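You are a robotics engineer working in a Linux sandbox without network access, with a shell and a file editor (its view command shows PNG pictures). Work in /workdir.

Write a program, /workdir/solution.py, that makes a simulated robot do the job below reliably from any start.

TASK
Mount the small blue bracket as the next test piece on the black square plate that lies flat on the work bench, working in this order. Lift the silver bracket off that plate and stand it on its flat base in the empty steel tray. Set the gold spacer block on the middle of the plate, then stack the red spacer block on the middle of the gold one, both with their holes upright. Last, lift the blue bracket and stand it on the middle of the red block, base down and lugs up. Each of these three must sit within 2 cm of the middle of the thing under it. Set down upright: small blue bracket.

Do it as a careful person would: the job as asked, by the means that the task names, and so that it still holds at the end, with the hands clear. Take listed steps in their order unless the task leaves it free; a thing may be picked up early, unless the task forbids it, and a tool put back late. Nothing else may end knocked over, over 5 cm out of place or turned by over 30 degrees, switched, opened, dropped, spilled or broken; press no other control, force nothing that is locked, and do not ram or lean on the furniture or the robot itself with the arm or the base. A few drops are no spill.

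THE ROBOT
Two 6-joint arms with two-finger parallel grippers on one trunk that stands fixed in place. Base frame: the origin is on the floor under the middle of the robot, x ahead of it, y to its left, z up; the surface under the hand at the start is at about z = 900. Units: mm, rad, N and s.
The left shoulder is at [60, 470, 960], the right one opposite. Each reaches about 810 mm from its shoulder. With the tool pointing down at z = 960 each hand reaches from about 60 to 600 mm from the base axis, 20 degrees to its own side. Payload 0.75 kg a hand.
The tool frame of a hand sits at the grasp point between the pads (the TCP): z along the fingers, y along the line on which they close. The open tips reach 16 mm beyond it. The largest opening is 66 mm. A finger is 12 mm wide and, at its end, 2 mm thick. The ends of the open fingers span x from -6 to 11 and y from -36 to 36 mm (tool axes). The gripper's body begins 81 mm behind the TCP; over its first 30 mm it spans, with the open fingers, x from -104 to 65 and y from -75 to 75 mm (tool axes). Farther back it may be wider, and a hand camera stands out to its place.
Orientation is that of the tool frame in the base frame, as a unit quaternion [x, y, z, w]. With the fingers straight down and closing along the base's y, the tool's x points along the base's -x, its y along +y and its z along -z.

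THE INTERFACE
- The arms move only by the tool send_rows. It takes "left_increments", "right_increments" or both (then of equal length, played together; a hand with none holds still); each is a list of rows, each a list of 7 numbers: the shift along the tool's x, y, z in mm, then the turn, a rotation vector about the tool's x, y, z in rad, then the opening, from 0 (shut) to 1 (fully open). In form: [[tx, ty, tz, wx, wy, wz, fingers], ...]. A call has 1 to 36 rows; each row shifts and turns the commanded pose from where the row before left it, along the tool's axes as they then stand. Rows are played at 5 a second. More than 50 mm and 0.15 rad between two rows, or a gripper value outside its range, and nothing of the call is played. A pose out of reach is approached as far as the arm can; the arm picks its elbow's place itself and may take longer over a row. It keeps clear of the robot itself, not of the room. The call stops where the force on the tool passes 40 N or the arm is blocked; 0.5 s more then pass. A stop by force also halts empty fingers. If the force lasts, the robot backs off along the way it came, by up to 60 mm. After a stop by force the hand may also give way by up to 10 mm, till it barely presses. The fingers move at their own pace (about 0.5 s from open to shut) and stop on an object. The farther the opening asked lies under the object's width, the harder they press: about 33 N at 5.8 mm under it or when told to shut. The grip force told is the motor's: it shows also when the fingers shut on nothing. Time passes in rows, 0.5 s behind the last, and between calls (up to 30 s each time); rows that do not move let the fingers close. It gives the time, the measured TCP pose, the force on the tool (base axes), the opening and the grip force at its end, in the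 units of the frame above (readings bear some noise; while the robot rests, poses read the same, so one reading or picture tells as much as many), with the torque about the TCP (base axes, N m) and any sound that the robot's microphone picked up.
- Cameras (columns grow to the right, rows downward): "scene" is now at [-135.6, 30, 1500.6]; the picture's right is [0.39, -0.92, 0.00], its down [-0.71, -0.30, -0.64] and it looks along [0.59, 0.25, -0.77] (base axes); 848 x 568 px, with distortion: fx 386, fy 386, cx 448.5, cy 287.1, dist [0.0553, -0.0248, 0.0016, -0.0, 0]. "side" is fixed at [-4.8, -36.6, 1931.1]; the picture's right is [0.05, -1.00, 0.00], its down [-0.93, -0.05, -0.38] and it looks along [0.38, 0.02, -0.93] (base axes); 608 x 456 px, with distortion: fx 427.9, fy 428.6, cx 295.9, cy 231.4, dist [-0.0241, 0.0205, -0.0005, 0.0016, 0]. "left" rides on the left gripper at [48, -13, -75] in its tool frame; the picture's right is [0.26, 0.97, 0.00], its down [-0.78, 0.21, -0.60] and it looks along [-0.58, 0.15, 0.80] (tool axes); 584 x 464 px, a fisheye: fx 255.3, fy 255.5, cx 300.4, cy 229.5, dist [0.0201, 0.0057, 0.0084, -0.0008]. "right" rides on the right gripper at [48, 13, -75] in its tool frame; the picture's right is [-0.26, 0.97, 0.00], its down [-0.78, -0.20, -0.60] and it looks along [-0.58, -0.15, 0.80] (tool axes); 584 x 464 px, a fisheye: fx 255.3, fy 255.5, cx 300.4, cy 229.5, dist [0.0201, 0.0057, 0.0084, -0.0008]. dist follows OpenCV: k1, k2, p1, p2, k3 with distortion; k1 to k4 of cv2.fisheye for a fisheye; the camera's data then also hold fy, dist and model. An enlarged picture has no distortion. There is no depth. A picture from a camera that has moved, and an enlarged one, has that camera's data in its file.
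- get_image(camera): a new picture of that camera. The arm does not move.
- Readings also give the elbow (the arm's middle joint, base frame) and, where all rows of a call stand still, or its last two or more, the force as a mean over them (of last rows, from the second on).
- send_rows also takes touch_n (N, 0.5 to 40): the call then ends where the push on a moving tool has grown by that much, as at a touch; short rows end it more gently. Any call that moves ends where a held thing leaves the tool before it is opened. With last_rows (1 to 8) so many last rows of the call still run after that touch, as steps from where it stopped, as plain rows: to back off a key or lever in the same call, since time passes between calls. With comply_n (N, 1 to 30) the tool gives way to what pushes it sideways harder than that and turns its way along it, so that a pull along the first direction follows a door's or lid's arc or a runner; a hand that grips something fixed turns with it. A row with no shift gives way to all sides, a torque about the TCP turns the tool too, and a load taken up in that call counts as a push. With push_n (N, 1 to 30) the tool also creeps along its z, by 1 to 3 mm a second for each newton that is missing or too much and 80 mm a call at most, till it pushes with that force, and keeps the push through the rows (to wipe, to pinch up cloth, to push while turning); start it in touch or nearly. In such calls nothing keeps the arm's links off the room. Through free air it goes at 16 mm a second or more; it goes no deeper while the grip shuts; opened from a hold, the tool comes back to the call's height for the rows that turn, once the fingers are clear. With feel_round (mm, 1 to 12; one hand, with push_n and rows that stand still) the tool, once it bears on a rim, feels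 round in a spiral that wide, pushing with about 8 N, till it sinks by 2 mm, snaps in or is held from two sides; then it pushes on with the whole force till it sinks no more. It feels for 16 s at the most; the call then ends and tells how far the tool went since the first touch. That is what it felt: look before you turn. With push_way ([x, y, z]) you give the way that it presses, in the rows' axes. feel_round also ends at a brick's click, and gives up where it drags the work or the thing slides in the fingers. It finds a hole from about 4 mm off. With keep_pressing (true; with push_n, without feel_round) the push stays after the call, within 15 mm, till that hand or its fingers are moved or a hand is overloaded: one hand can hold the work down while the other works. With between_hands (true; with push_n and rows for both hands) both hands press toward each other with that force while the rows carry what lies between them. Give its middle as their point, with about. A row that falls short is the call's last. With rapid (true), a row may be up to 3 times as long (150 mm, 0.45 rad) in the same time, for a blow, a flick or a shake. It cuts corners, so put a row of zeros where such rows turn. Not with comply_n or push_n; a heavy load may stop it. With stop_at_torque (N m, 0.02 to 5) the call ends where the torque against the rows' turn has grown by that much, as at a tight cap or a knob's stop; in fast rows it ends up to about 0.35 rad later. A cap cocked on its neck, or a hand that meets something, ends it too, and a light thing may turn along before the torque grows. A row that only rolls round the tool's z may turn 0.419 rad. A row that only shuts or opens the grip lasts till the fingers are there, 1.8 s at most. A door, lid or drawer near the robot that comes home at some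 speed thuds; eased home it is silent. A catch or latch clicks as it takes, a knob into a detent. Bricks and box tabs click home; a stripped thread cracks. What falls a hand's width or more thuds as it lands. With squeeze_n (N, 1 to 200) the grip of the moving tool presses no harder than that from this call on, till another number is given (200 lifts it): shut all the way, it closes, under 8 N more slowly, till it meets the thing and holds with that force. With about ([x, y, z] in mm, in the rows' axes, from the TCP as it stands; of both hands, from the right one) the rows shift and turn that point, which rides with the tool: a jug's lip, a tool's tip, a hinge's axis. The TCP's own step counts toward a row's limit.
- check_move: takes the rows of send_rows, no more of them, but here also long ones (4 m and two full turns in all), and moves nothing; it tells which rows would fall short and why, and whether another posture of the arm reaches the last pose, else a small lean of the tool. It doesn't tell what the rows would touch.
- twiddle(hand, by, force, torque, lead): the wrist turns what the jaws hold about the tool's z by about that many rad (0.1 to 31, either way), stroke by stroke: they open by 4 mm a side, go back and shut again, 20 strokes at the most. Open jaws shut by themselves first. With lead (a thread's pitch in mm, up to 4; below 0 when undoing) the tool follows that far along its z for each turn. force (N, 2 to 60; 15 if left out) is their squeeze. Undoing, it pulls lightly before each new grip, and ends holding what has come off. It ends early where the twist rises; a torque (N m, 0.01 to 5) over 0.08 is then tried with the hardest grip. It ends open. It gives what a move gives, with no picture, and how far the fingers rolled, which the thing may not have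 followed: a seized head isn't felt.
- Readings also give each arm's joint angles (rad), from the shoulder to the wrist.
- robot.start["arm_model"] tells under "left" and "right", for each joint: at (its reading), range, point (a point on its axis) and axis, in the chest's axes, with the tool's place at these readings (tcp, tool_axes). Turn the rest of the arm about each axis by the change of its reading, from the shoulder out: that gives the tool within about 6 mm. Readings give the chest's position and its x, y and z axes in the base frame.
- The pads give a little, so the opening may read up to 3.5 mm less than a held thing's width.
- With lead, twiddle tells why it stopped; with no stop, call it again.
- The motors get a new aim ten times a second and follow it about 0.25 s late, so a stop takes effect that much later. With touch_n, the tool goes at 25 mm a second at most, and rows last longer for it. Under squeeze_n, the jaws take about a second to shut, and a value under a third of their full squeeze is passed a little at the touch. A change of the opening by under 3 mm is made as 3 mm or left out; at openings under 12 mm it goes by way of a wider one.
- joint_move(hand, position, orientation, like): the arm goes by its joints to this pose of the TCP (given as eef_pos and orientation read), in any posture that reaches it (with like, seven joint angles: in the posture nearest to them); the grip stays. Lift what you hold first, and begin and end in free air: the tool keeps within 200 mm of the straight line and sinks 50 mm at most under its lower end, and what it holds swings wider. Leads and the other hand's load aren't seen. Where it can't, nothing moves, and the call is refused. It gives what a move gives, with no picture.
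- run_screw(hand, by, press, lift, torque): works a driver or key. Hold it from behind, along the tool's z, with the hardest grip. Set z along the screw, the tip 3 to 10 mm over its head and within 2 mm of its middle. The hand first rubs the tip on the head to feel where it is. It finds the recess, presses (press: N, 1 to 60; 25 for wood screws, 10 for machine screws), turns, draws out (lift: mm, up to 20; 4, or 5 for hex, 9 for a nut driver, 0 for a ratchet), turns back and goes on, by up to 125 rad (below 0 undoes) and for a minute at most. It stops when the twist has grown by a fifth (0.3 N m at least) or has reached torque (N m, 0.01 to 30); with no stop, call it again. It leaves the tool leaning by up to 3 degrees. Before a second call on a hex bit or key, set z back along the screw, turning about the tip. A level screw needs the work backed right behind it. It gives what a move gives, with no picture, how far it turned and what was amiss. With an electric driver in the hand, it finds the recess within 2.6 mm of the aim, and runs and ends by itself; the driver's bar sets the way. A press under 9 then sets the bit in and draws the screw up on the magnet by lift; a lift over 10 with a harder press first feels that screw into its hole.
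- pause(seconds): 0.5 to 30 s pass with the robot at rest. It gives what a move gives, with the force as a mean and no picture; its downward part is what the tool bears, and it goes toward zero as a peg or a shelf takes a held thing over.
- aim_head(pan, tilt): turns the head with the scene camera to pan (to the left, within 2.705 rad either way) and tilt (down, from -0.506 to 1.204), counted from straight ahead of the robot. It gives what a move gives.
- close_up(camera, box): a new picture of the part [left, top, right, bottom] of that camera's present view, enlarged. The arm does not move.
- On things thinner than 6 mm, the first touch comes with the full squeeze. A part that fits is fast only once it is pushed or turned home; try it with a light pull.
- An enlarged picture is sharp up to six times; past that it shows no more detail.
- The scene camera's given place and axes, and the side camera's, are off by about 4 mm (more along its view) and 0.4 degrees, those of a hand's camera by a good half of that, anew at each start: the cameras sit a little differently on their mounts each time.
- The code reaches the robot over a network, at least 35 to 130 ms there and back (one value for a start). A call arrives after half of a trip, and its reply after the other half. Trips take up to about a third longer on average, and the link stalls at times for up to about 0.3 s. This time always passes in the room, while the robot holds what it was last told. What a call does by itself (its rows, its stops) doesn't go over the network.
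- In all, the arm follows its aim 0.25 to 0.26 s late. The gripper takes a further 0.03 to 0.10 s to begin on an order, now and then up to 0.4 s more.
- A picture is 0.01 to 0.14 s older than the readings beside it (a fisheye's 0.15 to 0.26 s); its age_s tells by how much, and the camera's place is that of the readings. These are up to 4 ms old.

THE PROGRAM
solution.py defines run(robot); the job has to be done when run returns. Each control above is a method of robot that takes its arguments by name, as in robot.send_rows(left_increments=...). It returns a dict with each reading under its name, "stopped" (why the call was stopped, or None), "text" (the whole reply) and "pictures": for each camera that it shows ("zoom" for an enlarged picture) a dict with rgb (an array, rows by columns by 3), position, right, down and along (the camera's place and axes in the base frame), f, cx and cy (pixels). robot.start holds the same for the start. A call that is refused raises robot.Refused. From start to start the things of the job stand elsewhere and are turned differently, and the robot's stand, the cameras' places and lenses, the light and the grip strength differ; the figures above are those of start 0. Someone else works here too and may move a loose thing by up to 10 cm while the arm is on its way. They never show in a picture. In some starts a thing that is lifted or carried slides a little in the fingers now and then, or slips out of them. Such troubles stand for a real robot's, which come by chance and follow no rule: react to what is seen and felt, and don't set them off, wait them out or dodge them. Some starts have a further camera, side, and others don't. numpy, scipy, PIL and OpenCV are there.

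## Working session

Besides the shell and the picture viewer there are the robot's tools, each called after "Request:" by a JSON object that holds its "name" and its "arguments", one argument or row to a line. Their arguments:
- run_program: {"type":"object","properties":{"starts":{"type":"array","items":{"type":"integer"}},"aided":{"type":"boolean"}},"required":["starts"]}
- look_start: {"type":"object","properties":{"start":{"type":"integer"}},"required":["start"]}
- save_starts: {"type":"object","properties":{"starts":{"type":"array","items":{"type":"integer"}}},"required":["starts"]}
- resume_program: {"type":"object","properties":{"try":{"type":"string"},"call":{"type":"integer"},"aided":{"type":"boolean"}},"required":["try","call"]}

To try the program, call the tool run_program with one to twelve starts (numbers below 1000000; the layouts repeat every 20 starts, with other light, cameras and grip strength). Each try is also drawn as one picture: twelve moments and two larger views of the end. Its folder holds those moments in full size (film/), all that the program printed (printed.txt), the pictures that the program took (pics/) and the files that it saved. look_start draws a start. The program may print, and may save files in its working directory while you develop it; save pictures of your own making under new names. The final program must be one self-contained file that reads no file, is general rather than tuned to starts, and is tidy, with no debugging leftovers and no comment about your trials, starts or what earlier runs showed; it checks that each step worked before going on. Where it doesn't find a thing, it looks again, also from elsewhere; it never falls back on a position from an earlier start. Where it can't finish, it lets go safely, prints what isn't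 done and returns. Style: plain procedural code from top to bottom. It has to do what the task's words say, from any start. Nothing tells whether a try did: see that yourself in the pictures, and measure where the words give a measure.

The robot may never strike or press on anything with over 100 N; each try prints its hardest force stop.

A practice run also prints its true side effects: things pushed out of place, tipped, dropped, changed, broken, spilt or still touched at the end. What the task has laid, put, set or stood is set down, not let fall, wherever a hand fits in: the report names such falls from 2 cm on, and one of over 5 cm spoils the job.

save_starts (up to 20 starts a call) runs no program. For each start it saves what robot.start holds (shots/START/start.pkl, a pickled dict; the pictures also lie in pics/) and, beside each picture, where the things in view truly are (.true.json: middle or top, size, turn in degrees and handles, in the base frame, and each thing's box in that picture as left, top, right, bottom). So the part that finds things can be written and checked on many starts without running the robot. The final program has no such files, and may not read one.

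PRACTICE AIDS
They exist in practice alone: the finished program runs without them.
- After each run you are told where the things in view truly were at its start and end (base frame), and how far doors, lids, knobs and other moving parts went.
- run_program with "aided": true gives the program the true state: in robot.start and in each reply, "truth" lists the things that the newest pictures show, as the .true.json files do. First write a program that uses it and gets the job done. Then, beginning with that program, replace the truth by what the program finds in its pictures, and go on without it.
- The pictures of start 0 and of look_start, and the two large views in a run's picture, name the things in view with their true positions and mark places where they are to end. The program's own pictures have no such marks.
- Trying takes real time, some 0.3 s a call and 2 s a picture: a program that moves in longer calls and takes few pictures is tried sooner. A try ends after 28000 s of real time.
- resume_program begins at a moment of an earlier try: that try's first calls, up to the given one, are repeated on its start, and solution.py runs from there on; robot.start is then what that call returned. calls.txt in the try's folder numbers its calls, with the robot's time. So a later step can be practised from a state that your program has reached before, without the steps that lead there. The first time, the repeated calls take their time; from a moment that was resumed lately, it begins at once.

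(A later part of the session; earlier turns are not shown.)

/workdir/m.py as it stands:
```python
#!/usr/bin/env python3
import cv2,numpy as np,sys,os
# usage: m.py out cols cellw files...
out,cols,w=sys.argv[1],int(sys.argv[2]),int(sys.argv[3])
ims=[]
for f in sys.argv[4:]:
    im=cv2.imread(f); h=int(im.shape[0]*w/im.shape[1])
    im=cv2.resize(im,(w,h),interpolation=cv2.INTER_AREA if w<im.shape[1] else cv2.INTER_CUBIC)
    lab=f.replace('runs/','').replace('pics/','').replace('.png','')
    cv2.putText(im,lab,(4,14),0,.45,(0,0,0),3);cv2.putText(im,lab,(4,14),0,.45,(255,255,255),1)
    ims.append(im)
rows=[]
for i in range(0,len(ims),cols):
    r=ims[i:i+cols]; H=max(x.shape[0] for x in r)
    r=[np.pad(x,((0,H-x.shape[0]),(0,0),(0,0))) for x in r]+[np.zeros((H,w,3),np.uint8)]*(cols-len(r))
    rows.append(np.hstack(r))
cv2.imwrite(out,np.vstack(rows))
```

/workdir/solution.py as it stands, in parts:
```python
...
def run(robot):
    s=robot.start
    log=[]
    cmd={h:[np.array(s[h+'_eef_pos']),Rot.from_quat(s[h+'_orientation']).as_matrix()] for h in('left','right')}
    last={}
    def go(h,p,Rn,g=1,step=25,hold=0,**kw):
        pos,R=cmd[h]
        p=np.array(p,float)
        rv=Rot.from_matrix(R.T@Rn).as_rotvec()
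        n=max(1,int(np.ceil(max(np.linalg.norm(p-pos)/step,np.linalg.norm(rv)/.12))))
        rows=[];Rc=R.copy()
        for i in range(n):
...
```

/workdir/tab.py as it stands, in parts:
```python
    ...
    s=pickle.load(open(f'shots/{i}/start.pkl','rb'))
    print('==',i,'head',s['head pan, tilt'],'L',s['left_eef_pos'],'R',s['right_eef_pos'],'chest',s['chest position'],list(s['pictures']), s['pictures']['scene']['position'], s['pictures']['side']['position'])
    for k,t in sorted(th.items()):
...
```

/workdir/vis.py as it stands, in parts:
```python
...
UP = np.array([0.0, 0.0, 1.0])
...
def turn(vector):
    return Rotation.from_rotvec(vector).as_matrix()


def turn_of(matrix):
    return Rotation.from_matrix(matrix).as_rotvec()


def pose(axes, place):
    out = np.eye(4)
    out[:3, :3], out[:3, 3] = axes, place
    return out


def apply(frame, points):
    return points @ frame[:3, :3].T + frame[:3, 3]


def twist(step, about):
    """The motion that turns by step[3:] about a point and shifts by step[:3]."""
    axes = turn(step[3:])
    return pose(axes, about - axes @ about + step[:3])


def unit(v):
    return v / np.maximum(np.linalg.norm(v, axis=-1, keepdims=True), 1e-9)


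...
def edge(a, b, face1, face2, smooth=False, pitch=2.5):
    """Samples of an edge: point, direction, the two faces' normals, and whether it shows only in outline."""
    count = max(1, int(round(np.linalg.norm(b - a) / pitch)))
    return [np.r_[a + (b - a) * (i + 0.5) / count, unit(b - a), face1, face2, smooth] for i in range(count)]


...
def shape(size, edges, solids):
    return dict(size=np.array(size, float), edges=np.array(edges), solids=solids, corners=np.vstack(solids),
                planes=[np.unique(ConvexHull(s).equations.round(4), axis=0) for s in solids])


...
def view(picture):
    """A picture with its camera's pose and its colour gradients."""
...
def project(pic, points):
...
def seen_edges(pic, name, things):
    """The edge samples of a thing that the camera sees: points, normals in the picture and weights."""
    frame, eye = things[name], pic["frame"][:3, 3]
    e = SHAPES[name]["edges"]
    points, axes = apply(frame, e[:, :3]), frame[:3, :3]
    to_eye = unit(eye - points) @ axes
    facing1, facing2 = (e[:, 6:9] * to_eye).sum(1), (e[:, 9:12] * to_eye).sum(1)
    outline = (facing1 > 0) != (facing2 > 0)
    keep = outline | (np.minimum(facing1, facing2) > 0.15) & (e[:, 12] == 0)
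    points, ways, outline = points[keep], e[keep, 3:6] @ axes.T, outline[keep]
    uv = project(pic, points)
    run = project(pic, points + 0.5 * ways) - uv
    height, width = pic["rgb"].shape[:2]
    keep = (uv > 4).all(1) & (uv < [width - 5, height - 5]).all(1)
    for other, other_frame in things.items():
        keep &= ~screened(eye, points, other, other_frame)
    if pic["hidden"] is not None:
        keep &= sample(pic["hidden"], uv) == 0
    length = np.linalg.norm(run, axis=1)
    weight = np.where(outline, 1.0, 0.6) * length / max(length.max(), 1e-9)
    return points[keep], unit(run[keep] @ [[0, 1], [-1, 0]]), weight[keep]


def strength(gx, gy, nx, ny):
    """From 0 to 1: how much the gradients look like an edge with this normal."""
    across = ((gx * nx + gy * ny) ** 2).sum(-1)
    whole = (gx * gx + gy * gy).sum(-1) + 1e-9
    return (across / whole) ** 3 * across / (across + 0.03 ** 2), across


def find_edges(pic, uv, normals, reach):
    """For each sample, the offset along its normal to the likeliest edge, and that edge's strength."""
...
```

```bash
cd /workdir; cat >> vis.py <<'E'


def edge_maps(pic, spread):
    """For eight edge directions, how near each pixel is to such an edge."""
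    maps = []
    kernel = cv2.getStructuringElement(cv2.MORPH_ELLIPSE, (2 * spread + 1,) * 2)
    for a in np.arange(8) * np.pi / 8:
        power = strength(pic["gx"], pic["gy"], np.float32(np.cos(a)), np.float32(np.sin(a)))[0]
        maps.append(cv2.GaussianBlur(cv2.dilate(power, kernel), (0, 0), 0.5 + spread / 2))
    return np.array(maps)


def shift_scores(pic, maps, edges, shifts):
    """How well the edge samples match the picture when moved by each of the shifts."""
    points, normals, weight = edges
    uv = np.rint(project(pic, points + shifts[:, None])).astype(int)
    way = np.rint(np.arctan2(normals[:, 1], normals[:, 0]) * 8 / np.pi).astype(int) % 8
    hits = maps[way, uv[..., 1].clip(0, maps.shape[1] - 1), uv[..., 0].clip(0, maps.shape[2] - 1)]
    return hits @ weight / max(weight.sum(), 1e-9)


def grid(*ranges):
    return np.stack(np.meshgrid(*ranges), -1).reshape(-1, len(ranges))


def support(pic, name, things):
    """The share of a thing's expected edges that the picture shows, and how much of it is in view."""
    points, normals, weight = seen_edges(pic, name, things)
    if len(points) < 8:
        return 0.0, 0.0
    offset, power = find_edges(pic, project(pic, points), normals, 3)
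    return float(weight @ (power * np.exp(-(offset / 2.0) ** 4)) / weight.sum()), float(weight.sum())


def fit(pic, things, groups, reaches):
    """Moves groups of things until their edges lie on the picture's.

    A group is (names, about, sigmas): its things move as one, turning about that point,
    and sigmas tells how far they may be expected to move along and about each axis."""
    things = dict(things)
    names = [n for n in things if any(n in g[0] for g in groups)]
    prior = 1 / np.maximum(np.concatenate([g[2] for g in groups]), 1e-6)
    total = np.zeros(len(prior))
    for reach in reaches:
        rows, offsets, weights = [], [], []
        for name in names:
            points, normals, weight = seen_edges(pic, name, things)
            if len(points) < 8:
                continue
            uv = project(pic, points)
            offset, power = find_edges(pic, uv, normals, reach)
            slope = np.stack([((project(pic, points + 0.1 * d) - uv) * normals).sum(1) / 0.1 for d in np.eye(3)], 1)
            rows.append(np.hstack([np.c_[slope, np.cross(points - about, slope)] * (name in members)
                                   for members, about, _ in groups]))
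            offsets.append(offset)
            weights.append(weight * power)
        if not rows:
            break
        rows, offsets, weights = np.vstack(rows), np.concatenate(offsets), np.concatenate(weights)
        step = np.zeros(len(prior))
        for scale in (0.6 * reach, 0.4 * reach, 0.3 * reach, 0.25 * reach):
            w = 0.1 * weights / (1 + ((offsets - rows @ step) / max(scale, 0.8)) ** 2) ** 2
            step = np.linalg.solve(rows.T @ (rows * w[:, None]) + np.diag(prior ** 2),
                                   rows.T @ (w * offsets) - prior ** 2 * total)
        total += step
        for (members, about, _), part in zip(groups, step.reshape(-1, 6)):
            for name in members:
                things[name] = twist(part, about) @ things[name]
    return things
E
cat > dbg.py <<'E'
import cv2,numpy as np
from vis import *
def truth_things(truth,ref=None):
    out={};blocks=[]
    for t in truth:
        n={'plain bracket':'silver','small blue bracket':'blue','black test plate':'plate','steel parts tray':'tray','spacer block':'block'}.get(t['name'])
        if t['name']=='parts tray': out.setdefault('tray',pose(turn(UP*np.radians(t['yaw'])),np.array(t['top'])+[0,0,8]))
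        if not n: continue
        c=np.array(t['centre'],float); c[2]=np.mean(t['foot_top_z'])
        P=pose(turn(UP*np.radians(t['yaw'])),c)
        if n=='block': blocks.append(P)
        else: out[n]=P
    if len(blocks)==2:
        blocks.sort(key=lambda P:P[1,3]); out['gold'],out['red']=blocks
    return out
def draw(pic,things,scale=1,names=None):
    im=cv2.resize(pic['rgb'][...,::-1],None,fx=scale,fy=scale,interpolation=cv2.INTER_CUBIC).copy()
    if pic.get('hidden') is not None:
        cs,_=cv2.findContours(cv2.resize((pic['hidden']>0).astype(np.uint8),im.shape[1::-1]),cv2.RETR_LIST,cv2.CHAIN_APPROX_NONE); cv2.drawContours(im,cs,-1,(255,255,0),1)
    for n in names or things:
        p,nr,w=seen_edges(pic,n,things)
        if len(p)==0: continue
        for u,v in (project(pic,p)+.5)*scale-.5: cv2.circle(im,(int(round(u*8)),int(round(v*8))),6,(255,0,255),-1,cv2.LINE_AA,3)
    return im
E
sed -i 's/    length = np.linalg.norm(run, axis=1)/    length = np.linalg.norm(run, axis=1)/' vis.py
cat > an1.py <<'E'
import pickle,sys,time
from dbg import *
np.set_printoptions(precision=1,suppress=True,linewidth=200)
run=sys.argv[1]
log=pickle.load(open(run+'/log.pkl','rb'))
st=int(run.split('start')[1])%20
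import json
things=truth_things(json.load(open(f'shots/{st}/pics/000_side.true.json'))['things']+[])
print(things.keys())
corr={}
for i,e in enumerate(log):
    h=e['hand']; pic=view(e['pic']); r=e['read']
    T=pose(Rotation.from_quat(r[h+'_orientation']).as_matrix(),r[h+'_eef_pos'])
    t0=time.time()
    C=corr.get(h,np.eye(4))
    th={n:C@P for n,P in things.items()}
    maps=edge_maps(pic,3)
    ed=[seen_edges(pic,n,th) for n in th]; ed=[np.concatenate(x) for x in zip(*ed)]; ed=[x[::2] for x in ed]
    sh=grid(np.arange(-30,31,2.5),np.arange(-30,31,2.5),np.arange(-16,17,8))
    sc=shift_scores(pic,maps,ed,sh); s=sh[sc.argmax()]
    th={n:pose(np.eye(3),s)@P for n,P in th.items()}
    th=fit(pic,th,[(list(th),T[:3,3],[20,20,20,.1,.1,.1])],[10,8,6,6,4,4,3,3])
    C=th['plate']@np.linalg.inv(things['plate']); corr[h]=C
    Tt=np.linalg.inv(C)@T
    dR=np.degrees(turn_of(Tt[:3,:3]@T[:3,:3].T))
    d=T[:2,3]-[60,470 if h=='left' else -470]; u=unit(np.r_[d,0]); B=np.array([u,np.cross(UP,u),UP])
    print(i,h[0],'%-9s'%e['tag'],'read-cmd',B@(T[:3,3]-e['cmd'][0]),'true-read',B@(Tt[:3,3]-T[:3,3]),'true-cmd',B@(Tt[:3,3]-e['cmd'][0]),'rot',B@dR,'sup',np.array([support(pic,n,th)[0]*10 for n in th]),'F',B@r[h+'_force'])
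    cv2.imwrite(f'v/f{i:03d}.png',draw(pic,th,2))
E
python3 an1.py runs/003_start4
```

```text
dict_keys(['silver', 'tray', 'plate', 'blue', 'gold', 'red'])
0 l arrive    read-cmd [-5.1  0.9  0.2] true-read [-6.2 -2.  13.3] true-cmd [-11.3  -1.1  13.5] rot [-3.7 -2.8  1.4] sup [6.  5.9 9.1 1.9 0.  0. ] F [-19.3   0.6  -5.7]
1 l again     read-cmd [-5.1  0.9  0.2] true-read [-3.7 -2.8 12. ] true-cmd [-8.7 -1.9 12.2] rot [-3.8 -2.9  1. ] sup [5.9 6.  9.1 1.4 0.  0. ] F [-19.3   0.6  -5.7]
2 l z1020     read-cmd [-1.1  0.5  6.4] true-read [-0.5 -2.3 10. ] true-cmd [-1.6 -1.7 16.4] rot [-3.8 -3.2  1.2] sup [6.3 5.5 9.2 1.3 0.  0. ] F [ 3.9 -0.3  6.8]
3 l z1000     read-cmd [-0.2  0.3  7.3] true-read [-0.3 -1.8 10.3] true-cmd [-0.5 -1.5 17.6] rot [-3.8 -3.1  1.4] sup [6.4 4.6 9.2 1.  0.  0. ] F [3.6 1.2 6.5]
4 l z980      read-cmd [0.5 0.5 7.1] true-read [ 0.4 -0.7 10.3] true-cmd [ 0.9 -0.1 17.4] rot [-4.3 -3.   1.7] sup [6.4 5.2 9.2 1.7 6.1 0. ] F [ 4.5 -0.2  6.3]
5 l z965      read-cmd [1.2 0.5 6.2] true-read [0.9 0.  9.7] true-cmd [ 2.1  0.5 15.9] rot [-4.4 -3.   1.9] sup [5.9 4.3 8.8 0.  6.9 0. ] F [3.6 0.5 5.3]
6 l z975      read-cmd [-1.4  0.6 -5. ] true-read [ 1.  -0.2  9.4] true-cmd [-0.5  0.4  4.4] rot [-4.4 -3.1  1.8] sup [5.8 4.5 8.8 0.  7.4 0. ] F [-14.6   0.7  -4.6]
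7 l z985      read-cmd [-1.   0.3 -8.7] true-read [ 0.9 -0.1  9.2] true-cmd [-0.2  0.2  0.5] rot [-4.4 -3.1  1.7] sup [5.9 4.5 8.8 0.  7.5 0. ] F [-12.4   0.8  -4.4]
8 l z1005     read-cmd [ -0.8   0.3 -16. ] true-read [ 0.9 -0.8  9. ] true-cmd [ 0.1 -0.5 -7. ] rot [-4.3 -3.1  1.5] sup [6.4 4.3 9.  2.2 6.8 0. ] F [-7.   0.3 -6.5]
9 l z1030     read-cmd [  0.5  -0.1 -19.5] true-read [ 0.1 -1.9  9. ] true-cmd [  0.6  -2.  -10.5] rot [-4.  -3.2  1.2] sup [6.4 4.6 9.1 1.7 6.9 0. ] F [-4.  -1.2 -8.4]
10 l z1020     read-cmd [  1.3  -0.2 -13.8] true-read [ 0.2 -1.9  9.8] true-cmd [ 1.6 -2.2 -4. ] rot [-4.  -3.1  1.3] sup [6.5 4.7 9.2 1.4 7.  0. ] F [21.  -1.6  4.5]
11 l z1010     read-cmd [  0.2  -0.2 -13. ] true-read [ 0.7 -1.4 10.1] true-cmd [ 1.  -1.5 -2.9] rot [-4.1 -3.1  1.4] sup [6.4 5.  9.2 1.7 6.2 0. ] F [20.6 -0.2  4. ]
12 l z990      read-cmd [-0.3  0.3 -7.1] true-read [ 0.8 -0.3  9.7] true-cmd [ 0.6 -0.   2.6] rot [-4.4 -3.1  1.6] sup [6.3 4.3 9.  4.2 7.2 0. ] F [14.3 -0.7  4.9]
13 l rad-10    read-cmd [  1.2   0.2 -16.7] true-read [ 1.4 -0.3  9.3] true-cmd [ 2.7 -0.1 -7.4] rot [-4.5 -3.1  1.7] sup [6.  4.3 8.6 3.5 8.  0. ] F [22.9  0.3  1.1]
14 l rad-20    read-cmd [  0.7   0.4 -16.2] true-read [2.  0.  9.1] true-cmd [ 2.7  0.4 -7.1] rot [-4.6 -3.   1.6] sup [5.9 4.6 8.5 4.2 7.9 0. ] F [21.2 -0.7  1.8]
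15 l rad-30    read-cmd [  1.    0.4 -15.2] true-read [1.3 0.2 9.1] true-cmd [ 2.2  0.6 -6.1] rot [-4.6 -3.   1.5] sup [5.8 4.3 8.3 5.2 8.1 0. ] F [20.6  0.   1.8]
16 l rad-20    read-cmd [-2.   0.4 -1.7] true-read [0.8 0.4 9. ] true-cmd [-1.2  0.9  7.3] rot [-4.6 -3.1  1.5] sup [6.3 4.3 8.5 4.8 7.8 0. ] F [-12.7   0.5  -2.4]
17 l rad-10    read-cmd [-2.2  0.4  0. ] true-read [0.5 0.1 9.4] true-cmd [-1.7  0.5  9.4] rot [-4.5 -3.1  1.6] sup [6.3 4.4 8.7 2.6 7.7 0. ] F [-18.6   0.3  -3.8]
18 l rad0      read-cmd [-2.6  0.2 -0.1] true-read [ 0.4 -0.3  9.4] true-cmd [-2.2 -0.2  9.3] rot [-4.4 -3.1  1.6] sup [6.4 4.9 9.1 2.3 6.7 0. ] F [-19.8   0.6  -4.7]
19 l rad10     read-cmd [-1.4  0.4 -0.5] true-read [-0.3 -1.3 10. ] true-cmd [-1.7 -0.9  9.5] rot [-3.9 -3.1  1.5] sup [6.7 4.1 9.2 0.  0.  0. ] F [-20.2  -0.7  -5. ]
20 l rad0      read-cmd [  1.    0.4 -18.2] true-read [ 1.2 -0.2  9.8] true-cmd [ 2.2  0.2 -8.4] rot [-4.4 -3.2  1.8] sup [5.8 4.5 8.8 0.  7.2 0. ] F [22.8  0.8  2.5]
21 l lat10     read-cmd [  1.   -1.1 -17.6] true-read [1.2 0.1 9.2] true-cmd [ 2.1 -1.  -8.4] rot [-4.4 -3.1  1.8] sup [6.  4.1 8.8 5.  7.5 0. ] F [13.9 -0.1 -1.4]
22 l lat20     read-cmd [  0.6  -0.8 -17.4] true-read [0.9 0.3 9.7] true-cmd [ 1.5 -0.5 -7.7] rot [-4.6 -3.   1.8] sup [6.3 3.8 8.4 1.9 5.9 0. ] F [12.7 -0.3 -2.5]
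23 l lat10     read-cmd [  1.    1.7 -17.3] true-read [1.2 0.  9.5] true-cmd [ 2.2  1.7 -7.8] rot [-4.5 -3.1  1.8] sup [6.1 4.1 8.7 3.6 7.3 0. ] F [18.9  0.3  0.8]
24 l lat0      read-cmd [  0.7   0.7 -17.4] true-read [ 1.3 -0.2  9.1] true-cmd [ 2.   0.6 -8.3] rot [-4.4 -3.1  1.8] sup [5.8 4.4 8.9 0.  7.  0. ] F [20.3  1.   0.3]
25 l lat-10    read-cmd [  0.5   1.3 -17.3] true-read [ 1.  -0.5  9.3] true-cmd [ 1.6  0.8 -8. ] rot [-4.4 -3.1  1.7] sup [5.7 4.5 8.9 0.  6.8 0. ] F [ 8.2  1.3 -1.4]
26 l lat-20    read-cmd [ -0.1   1.3 -17.4] true-read [ 0.9 -0.8  9.3] true-cmd [ 0.8  0.5 -8.1] rot [-4.4 -3.1  1.6] sup [5.7 4.7 8.7 0.  7.2 0. ] F [10.  -0.1 -1.9]
27 l lat-10    read-cmd [  0.5  -1.4 -16.7] true-read [ 1.3 -0.5  9.1] true-cmd [ 1.7 -1.9 -7.6] rot [-4.3 -3.1  1.7] sup [5.7 4.4 8.9 0.  6.6 0. ] F [15.7 -0.6  0.8]
28 l lat0      read-cmd [  0.5  -0.7 -16.7] true-read [ 1.2 -0.3  9.4] true-cmd [ 1.7 -1.  -7.3] rot [-4.4 -3.1  1.7] sup [5.7 4.5 8.8 0.  7.5 0. ] F [17.7 -0.5  0.1]
29 l rot30,0   read-cmd [-1.6  1.5  0.1] true-read [-2.2 -2.9  4.4] true-cmd [-3.8 -1.4  4.5] rot [-4.3 -2.4  0.4] sup [7.2 4.1 9.2 5.9 2.1 0. ] F [-17.    2.5  -2.8]
30 l rot-30,0  read-cmd [-1.9 -0.5  0.5] true-read [ 1.9 -0.1 12.2] true-cmd [ 0.  -0.6 12.7] rot [-3.8 -3.5  2.4] sup [6.1 4.7 8.9 0.  7.1 0. ] F [-19.6  -4.   -4.4]
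31 l rot0,10   read-cmd [  1.1   1.4 -16.8] true-read [-0.2  2.3 11.8] true-cmd [ 0.9  3.7 -5. ] rot [-4.4 -2.9  2.4] sup [6.2 5.  9.  0.  7.  0. ] F [19.2  0.9 -0.2]
32 l rot0,0    read-cmd [-1.8  1.6  0.7] true-read [ 0.1 -0.4  9.6] true-cmd [-1.8  1.1 10.3] rot [-4.3 -3.1  1.5] sup [6.4 5.  9.2 2.3 6.3 0. ] F [-18.8   0.7  -4.7]
33 l g0.6      read-cmd [-1.5  1.5  0.6] true-read [ 0.4 -0.2 10. ] true-cmd [-1.1  1.3 10.6] rot [-4.6 -3.   1.7] sup [6.4 4.1 9.1 1.8 6.3 0. ] F [-17.1  -0.2  -3.7]
34 l g0.42     read-cmd [-1.4  1.4  0.5] true-read [ 0.5 -0.7  9.9] true-cmd [-1.   0.8 10.4] rot [-4.3 -3.   1.7] sup [6.4 4.2 9.2 1.8 6.3 0. ] F [-3.5  0.6  1.3]
35 l g0        read-cmd [-1.4  1.3  0.3] true-read [ 0.7 -0.6 10.4] true-cmd [-0.7  0.7 10.7] rot [-4.4 -2.6  1.7] sup [6.3 2.9 9.2 1.5 5.6 0. ] F [-3.7  0.4  1.8]
36 r arrive    read-cmd [-3.7 -2.7  2.4] true-read [-5.   3.2  8.7] true-cmd [-8.7  0.4 11.1] rot [ 0.1 -2.2 -1.2] sup [6.  5.6 9.2 6.1 0.  6.5] F [-21.8  -1.1  -7.1]
37 r again     read-cmd [-3.7 -2.7  2.4] true-read [-1.3  5.1  6.9] true-cmd [-5.   2.4  9.3] rot [ 0.  -2.5 -0.8] sup [6.2 6.  9.1 6.  0.  6.5] F [-21.8  -1.1  -7.1]
38 r z1020     read-cmd [ 0.4 -2.3  7.2] true-read [0.7 5.7 6.8] true-cmd [ 1.1  3.3 14. ] rot [-0.  -2.8 -0.7] sup [6.3 5.1 9.3 5.8 0.  5.4] F [ 6.7 -0.8  7.7]
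39 r z1000     read-cmd [ 0.6 -2.2 10.1] true-read [0.7 5.5 6.7] true-cmd [ 1.4  3.3 16.8] rot [ 0.  -2.7 -0.7] sup [6.4 4.1 9.3 5.6 1.7 4.3] F [ 3.8 -0.6  7.5]
40 r z980      read-cmd [ 0.6 -1.8  9.6] true-read [0.5 5.8 6.1] true-cmd [ 1.1  4.  15.7] rot [-0.2 -2.9 -0.7] sup [6.7 2.9 9.4 5.5 1.4 2.6] F [5.  0.3 7.3]
41 r z965      read-cmd [ 0.6 -1.9  9.8] true-read [0.7 5.6 6. ] true-cmd [ 1.3  3.7 15.8] rot [ 0.  -2.9 -0.6] sup [6.3 2.9 9.5 5.4 2.1 1.3] F [ 4.4 -0.2  7.2]
42 r z975      read-cmd [-1.5 -1.8 -0.4] true-read [1.3 3.5 5.7] true-cmd [-0.2  1.7  5.3] rot [ 1.1 -2.7 -0.6] sup [6.  4.  8.7 5.2 6.8 1.2] F [-19.   -0.4  -6.1]
43 r z985      read-cmd [-1.4 -1.6 -4.8] true-read [0.9 5.  5.8] true-cmd [-0.6  3.4  1. ] rot [ 0.1 -2.8 -0.6] sup [6.7 4.2 9.4 5.4 2.8 1.2] F [-17.5  -0.   -6.9]
44 r z1005     read-cmd [-0.8 -1.7 -9.6] true-read [0.7 5.9 5.2] true-cmd [-0.1  4.1 -4.4] rot [-0.3 -2.9 -0.7] sup [6.7 3.7 9.3 5.6 1.7 2.4] F [-11.4  -0.4  -8.7]
45 r z1030     read-cmd [  0.   -0.7 -11.2] true-read [0.6 6.1 4.6] true-cmd [ 0.7  5.4 -6.6] rot [-0.3 -2.8 -0.7] sup [6.3 4.3 9.3 5.9 1.6 4.7] F [-12.4  -0.6  -8.9]
46 r z1020     read-cmd [ 1.8 -0.7 -2.9] true-read [0.9 6.3 7. ] true-cmd [2.7 5.6 4.1] rot [-0.4 -3.  -0.7] sup [6.4 4.2 9.3 6.  1.3 4.9] F [15.6  0.5  6.6]
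47 r z1010     read-cmd [ 0.8 -0.6 -3.9] true-read [0.5 6.  5.7] true-cmd [1.3 5.4 1.8] rot [-0.4 -2.8 -0.8] sup [6.4 3.6 9.3 5.7 1.1 3.7] F [15.4 -0.4  5.8]
48 r z990      read-cmd [ 0.9 -0.5  1.4] true-read [0.7 5.8 5.8] true-cmd [1.5 5.3 7.2] rot [-0.3 -2.8 -0.7] sup [6.8 3.  9.4 5.6 1.6 2.4] F [10.8  0.5  6.6]
49 r rad-10    read-cmd [  1.7  -0.4 -16.9] true-read [1.8 3.8 5.9] true-cmd [  3.5   3.3 -11. ] rot [ 0.8 -2.7 -0.4] sup [5.8 5.  8.9 5.5 7.  0.7] F [25.7  0.9  2. ]
50 r rad-20    read-cmd [  1.5  -0.6 -15.6] true-read [1.3 4.1 6. ] true-cmd [ 2.8  3.4 -9.6] rot [ 0.7 -2.5 -0.3] sup [6.2 5.3 8.8 5.7 7.1 0.3] F [23.9 -0.2  1.4]
51 r rad-30    read-cmd [  1.7  -0.8 -15.5] true-read [1.8 3.4 5.8] true-cmd [ 3.5  2.6 -9.7] rot [ 0.9 -2.5 -0.3] sup [6.3 5.  8.5 6.1 8.1 0.4] F [23.3  0.   2.1]
52 r rad-20    read-cmd [-1.5 -0.8 -2. ] true-read [0.8 3.5 5.1] true-cmd [-0.7  2.7  3.1] rot [ 0.8 -2.6 -0.4] sup [6.5 4.2 8.8 5.6 7.4 0.3] F [-17.5  -0.4  -5.7]
53 r rad-10    read-cmd [-1.9 -0.5  2.3] true-read [0.4 5.4 5.8] true-cmd [-1.5  4.9  8.1] rot [-0.  -2.8 -0.6] sup [6.5 4.6 9.4 5.7 4.5 1.6] F [-21.4   0.3  -5.9]
54 r rad0      read-cmd [-1.2 -0.6  2.9] true-read [0.6 5.9 5.8] true-cmd [-0.6  5.2  8.7] rot [-0.2 -2.9 -0.6] sup [6.8 3.8 9.5 5.5 1.9 2.5] F [-21.8   0.1  -5.6]
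55 r rad10     read-cmd [-0.6 -0.6  3.6] true-read [0.4 6.5 5.6] true-cmd [-0.2  5.9  9.2] rot [-0.5 -2.9 -0.8] sup [6.9 3.  9.3 5.8 0.5 3.8] F [-24.2   0.9  -7.1]
56 r rad0      read-cmd [  1.4  -0.4 -14.7] true-read [1.9 3.5 6. ] true-cmd [ 3.3  3.1 -8.7] rot [ 1.  -2.7 -0.6] sup [6.3 3.2 8.6 5.4 7.  0.8] F [25.5  0.2  3.7]
57 r lat10     read-cmd [  1.3  -1.6 -15.3] true-read [1.8 4.4 5.9] true-cmd [ 3.   2.7 -9.4] rot [ 0.7 -2.6 -0.5] sup [5.9 2.9 8.9 6.2 6.  0.5] F [ 7.1 -1.1 -3.4]
58 r lat20     read-cmd [  0.8  -0.6 -14.7] true-read [1.9 4.5 5.8] true-cmd [ 2.6  3.9 -8.9] rot [ 0.6 -2.7 -0.6] sup [6.  2.6 8.7 6.4 4.5 1.1] F [ 9.  -0.5 -4. ]
59 r lat10     read-cmd [  1.2   0.5 -14.5] true-read [1.7 4.4 5.8] true-cmd [ 2.9  4.9 -8.7] rot [ 0.7 -2.6 -0.6] sup [6.1 2.8 9.  6.2 6.1 0.5] F [ 2.2  0.6 -5.4]
60 r lat0      read-cmd [  1.4   1.1 -14. ] true-read [1.6 3.5 5.7] true-cmd [ 3.   4.6 -8.3] rot [ 1.2 -2.7 -0.6] sup [6.4 3.  8.4 5.3 6.9 0.9] F [ 2.6  1.2 -5.4]
61 r lat-10    read-cmd [  1.5   1.  -13.8] true-read [1.  5.6 5.6] true-cmd [ 2.6  6.6 -8.2] rot [-0.3 -2.9 -1. ] sup [6.5 1.9 9.4 5.6 2.  1.6] F [12.9  0.4 -0.6]
62 r lat-20    read-cmd [  1.5   1.2 -13.5] true-read [0.6 5.1 6. ] true-cmd [ 2.   6.3 -7.5] rot [-0.  -2.9 -0.7] sup [6.8 3.6 9.5 4.1 2.5 2. ] F [14.   1.2 -0.5]
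63 r lat-10    read-cmd [  1.3  -0.  -13.5] true-read [0.8 5.3 5.8] true-cmd [ 2.1  5.2 -7.7] rot [-0.  -2.9 -0.7] sup [6.4 3.  9.5 4.8 2.3 1.3] F [ 7.5 -0.6 -3. ]
64 r lat0      read-cmd [  1.4  -0.7 -13. ] true-read [1.5 4.2 5.6] true-cmd [ 2.9  3.5 -7.4] rot [ 0.6 -2.8 -0.7] sup [6.5 2.8 9.1 5.4 5.6 1.2] F [11.5 -1.2 -1.2]
65 r rot30,0   read-cmd [-1.5  1.3  3.7] true-read [1.1 3.4 5.2] true-cmd [-0.4  4.7  8.9] rot [-0.1 -2.6 -1.5] sup [7.1 0.  9.3 6.1 5.3 6.5] F [-22.4   3.5  -6.4]
66 r rot-30,0  read-cmd [-1.7 -0.4  3.3] true-read [1.6 7.9 6.3] true-cmd [-0.1  7.5  9.6] rot [ 0.2 -2.2 -0.1] sup [7.6 5.5 9.3 3.6 2.  6.6] F [-20.2  -2.9  -5.6]
67 r rot0,10   read-cmd [  1.4   1.9 -15.5] true-read [-0.3  5.7  6.7] true-cmd [ 1.1  7.6 -8.8] rot [ 0.1 -2.8 -0.6] sup [7.  1.5 9.4 5.6 1.4 3.6] F [24.6  1.1 -0.2]
68 r rot0,0    read-cmd [-2.4  1.4  3.3] true-read [0.6 5.9 5.6] true-cmd [-1.8  7.3  8.9] rot [-0.2 -2.9 -0.6] sup [6.8 4.2 9.4 5.8 2.3 2.4] F [-23.4   1.3  -6.1]
69 r g0.6      read-cmd [-1.4  1.3  4.3] true-read [0.9 6.2 5.6] true-cmd [-0.5  7.5  9.9] rot [-0.5 -2.7 -0.8] sup [6.8 3.7 9.4 3.1 2.  4.5] F [-21.4   1.   -5.2]
70 r g0.42     read-cmd [-1.3  1.4  4.2] true-read [0.7 5.  6.1] true-cmd [-0.6  6.4 10.3] rot [ 0.1 -2.7 -0.6] sup [6.9 4.4 9.3 2.2 2.4 5.3] F [-5.4  1.2 -0.3]
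71 r g0        read-cmd [-0.3  1.   4.4] true-read [2.2 4.7 7. ] true-cmd [ 1.9  5.7 11.4] rot [ 0.7 -1.8 -0.7] sup [6.9 3.5 9.  3.8 4.9 6.4] F [-4.9  1.2  0.2]
```

```bash
cd /workdir; python3 m.py v/a.png 2 930 v/f004.png v/f035.png v/f040.png v/f070.png
```

```text
(no output)
```

View /workdir/v/a.png

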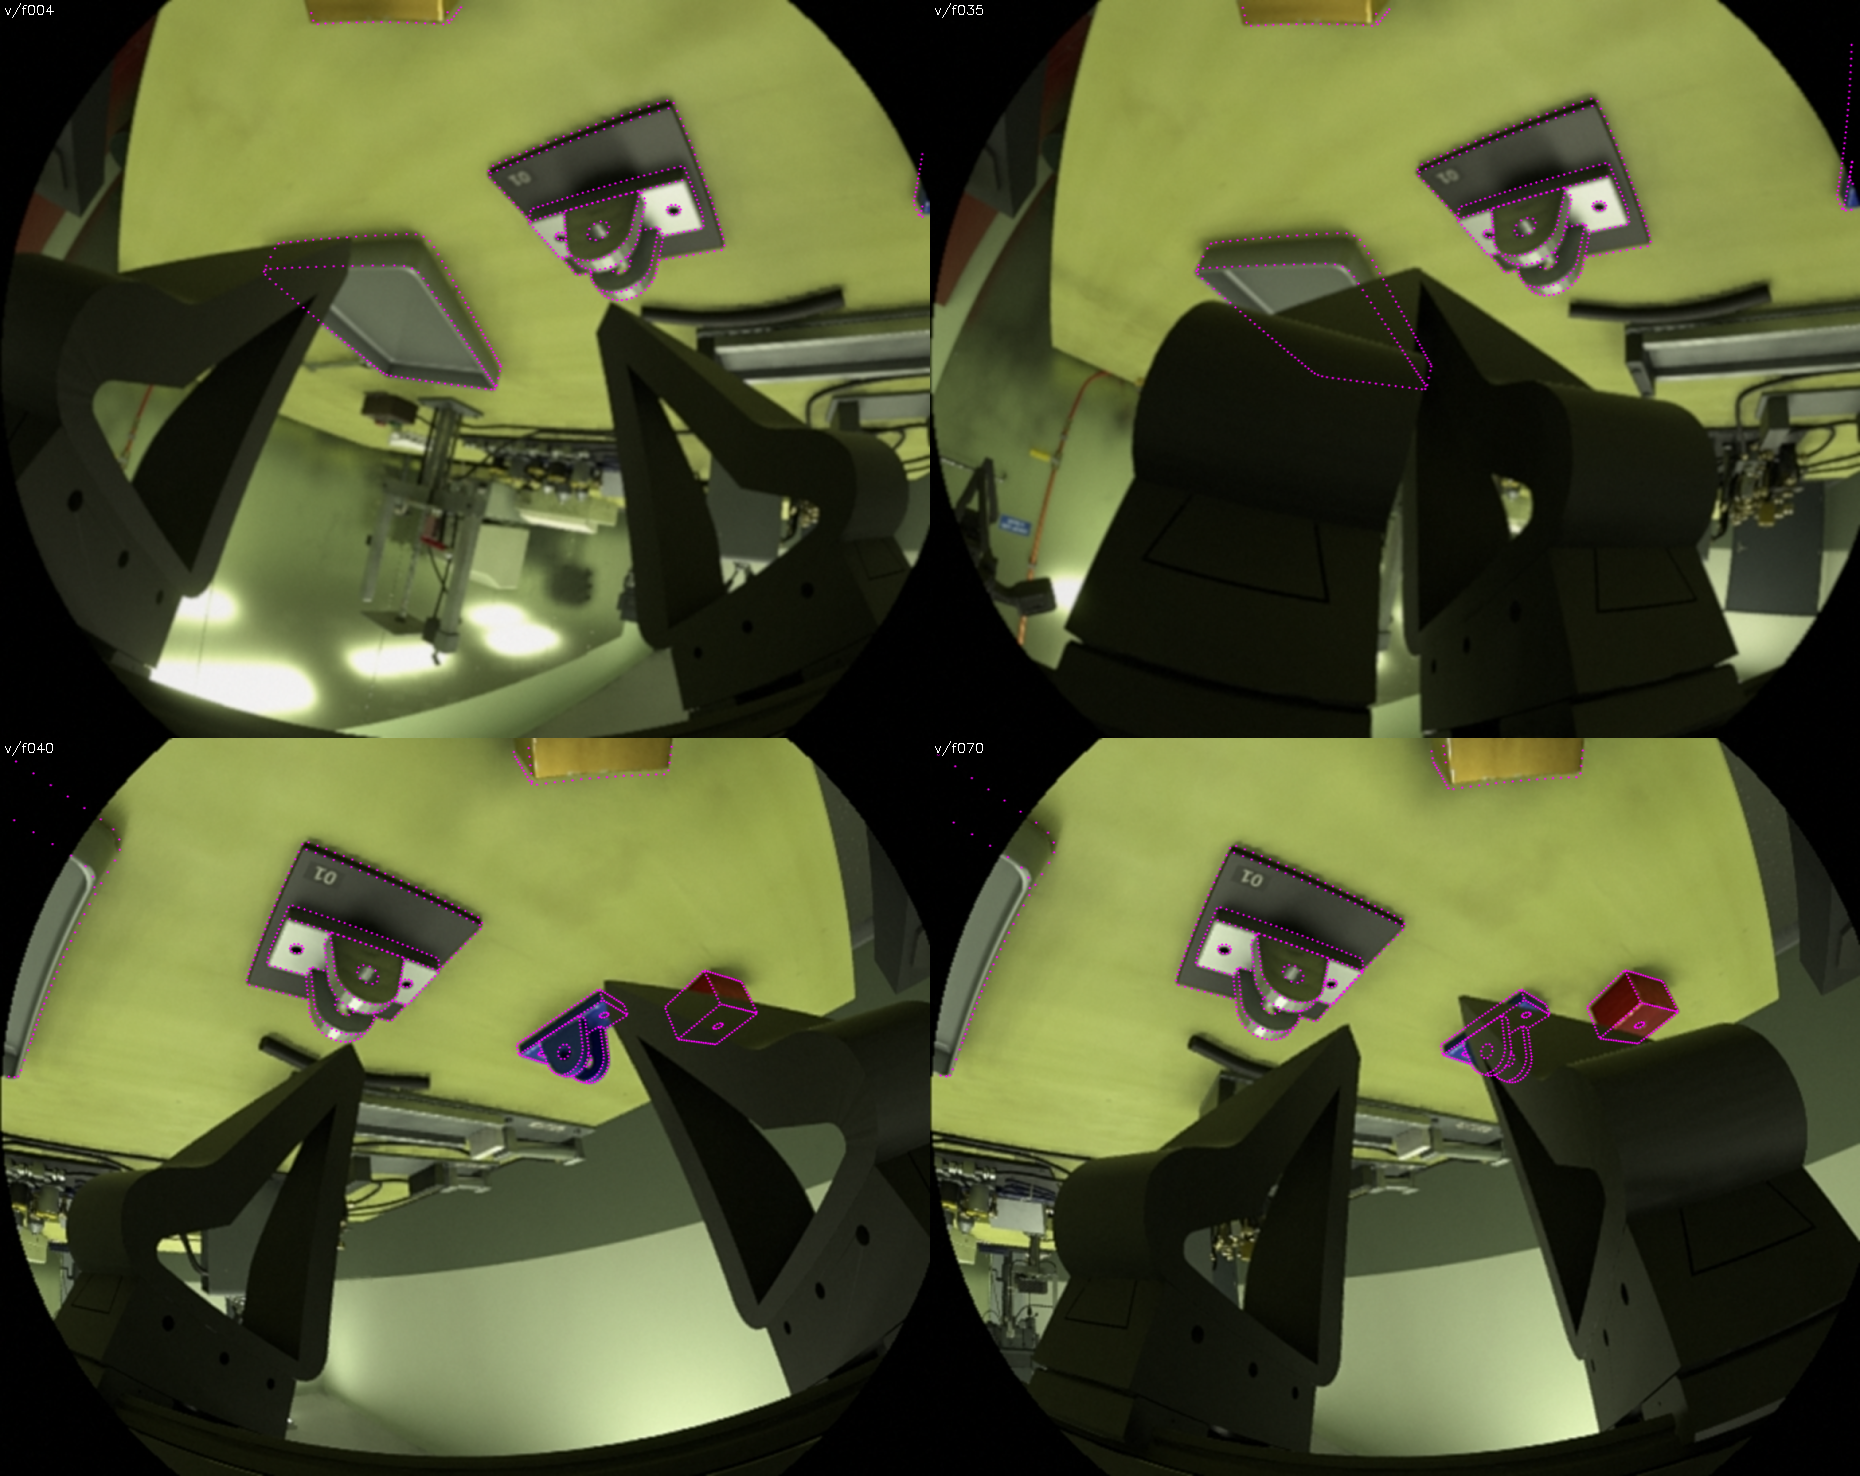

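```bash
cd /workdir; cat > an2.py <<'E'
import pickle,sys,time
from dbg import *
from scipy.optimize import minimize
data=[]
for run in ('runs/003_start4','runs/003_start15'):
    log=pickle.load(open(run+'/log.pkl','rb'))
    for i in (3,33,34,35,39,69,70,71):
        e=log[i];h=e['hand'];r=e['read'];pic=view(e['pic'])
        T=pose(Rotation.from_quat(r[h+'_orientation']).as_matrix(),r[h+'_eef_pos'])
        data.append((pic,T,r[h+'_gripper_width']))
        if run.endswith('4'): print(h,r[h+'_gripper_width'],np.round(np.linalg.inv(T)@pic['frame'],3)[:3].tolist())
def mask(pic,T,w,secs):
    m=np.zeros(pic['rgb'].shape[:2],np.uint8)
    for s in(-1,1):
        rings=[np.array([[x,s*(w/2+y),z] for x in(x0,x1) for y in(0,th)]) for z,x0,x1,th in secs]
        for a,b in zip(rings,rings[1:]):
            for t in np.linspace(0,1,4)[:-1]:
                p=np.vstack([a+(b-a)*t,a+(b-a)*(t+1/3)])
                cv2.fillConvexPoly(m,cv2.convexHull(np.rint(project(pic,apply(T,p))).astype(np.int32)),1)
    return m
secs=[(16,-6,11,3),(-35,-12,16,19),(-45,-14,20,32),(-70,-14,22,38)]
if len(sys.argv)>1: secs=eval(sys.argv[1])
fs=[]
for k,(pic,T,w) in enumerate(data):
    pic['hidden']=mask(pic,T,w,secs)
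    im=draw(pic,{},1); cv2.circle(im,(300,230),295,(0,0,255),1)
    cv2.imwrite(f'v/m{k:02d}.png',im)
E
python3 an2.py; python3 m.py v/a.png 3 620 v/m00.png v/m01.png v/m02.png v/m03.png v/m04.png v/m06.png v/m08.png v/m10.png v/m13.png
```

```text
left 65.9 [[0.258, -0.775, -0.577, 47.229], [0.966, 0.207, 0.154, -13.109], [0.0, -0.597, 0.802, -75.177]]
left 40.0 [[0.257, -0.775, -0.578, 47.054], [0.966, 0.206, 0.154, -13.269], [-0.0, -0.598, 0.801, -75.156]]
left 28.1 [[0.257, -0.775, -0.578, 47.054], [0.966, 0.206, 0.154, -13.269], [-0.0, -0.598, 0.802, -75.156]]
left 0.0 [[0.257, -0.775, -0.578, 47.004], [0.966, 0.206, 0.154, -13.188], [-0.0, -0.598, 0.802, -75.124]]
right 65.9 [[-0.254, -0.777, -0.576, 47.069], [0.967, -0.204, -0.151, 12.806], [0.0, -0.595, 0.804, -75.034]]
right 40.0 [[-0.255, -0.776, -0.577, 47.194], [0.967, -0.204, -0.152, 12.924], [0.0, -0.597, 0.802, -74.895]]
right 28.1 [[-0.255, -0.776, -0.577, 47.195], [0.967, -0.205, -0.151, 12.837], [-0.001, -0.596, 0.803, -74.904]]
right 0.0 [[-0.254, -0.777, -0.577, 47.035], [0.967, -0.204, -0.151, 12.683], [-0.001, -0.596, 0.803, -75.077]]
```

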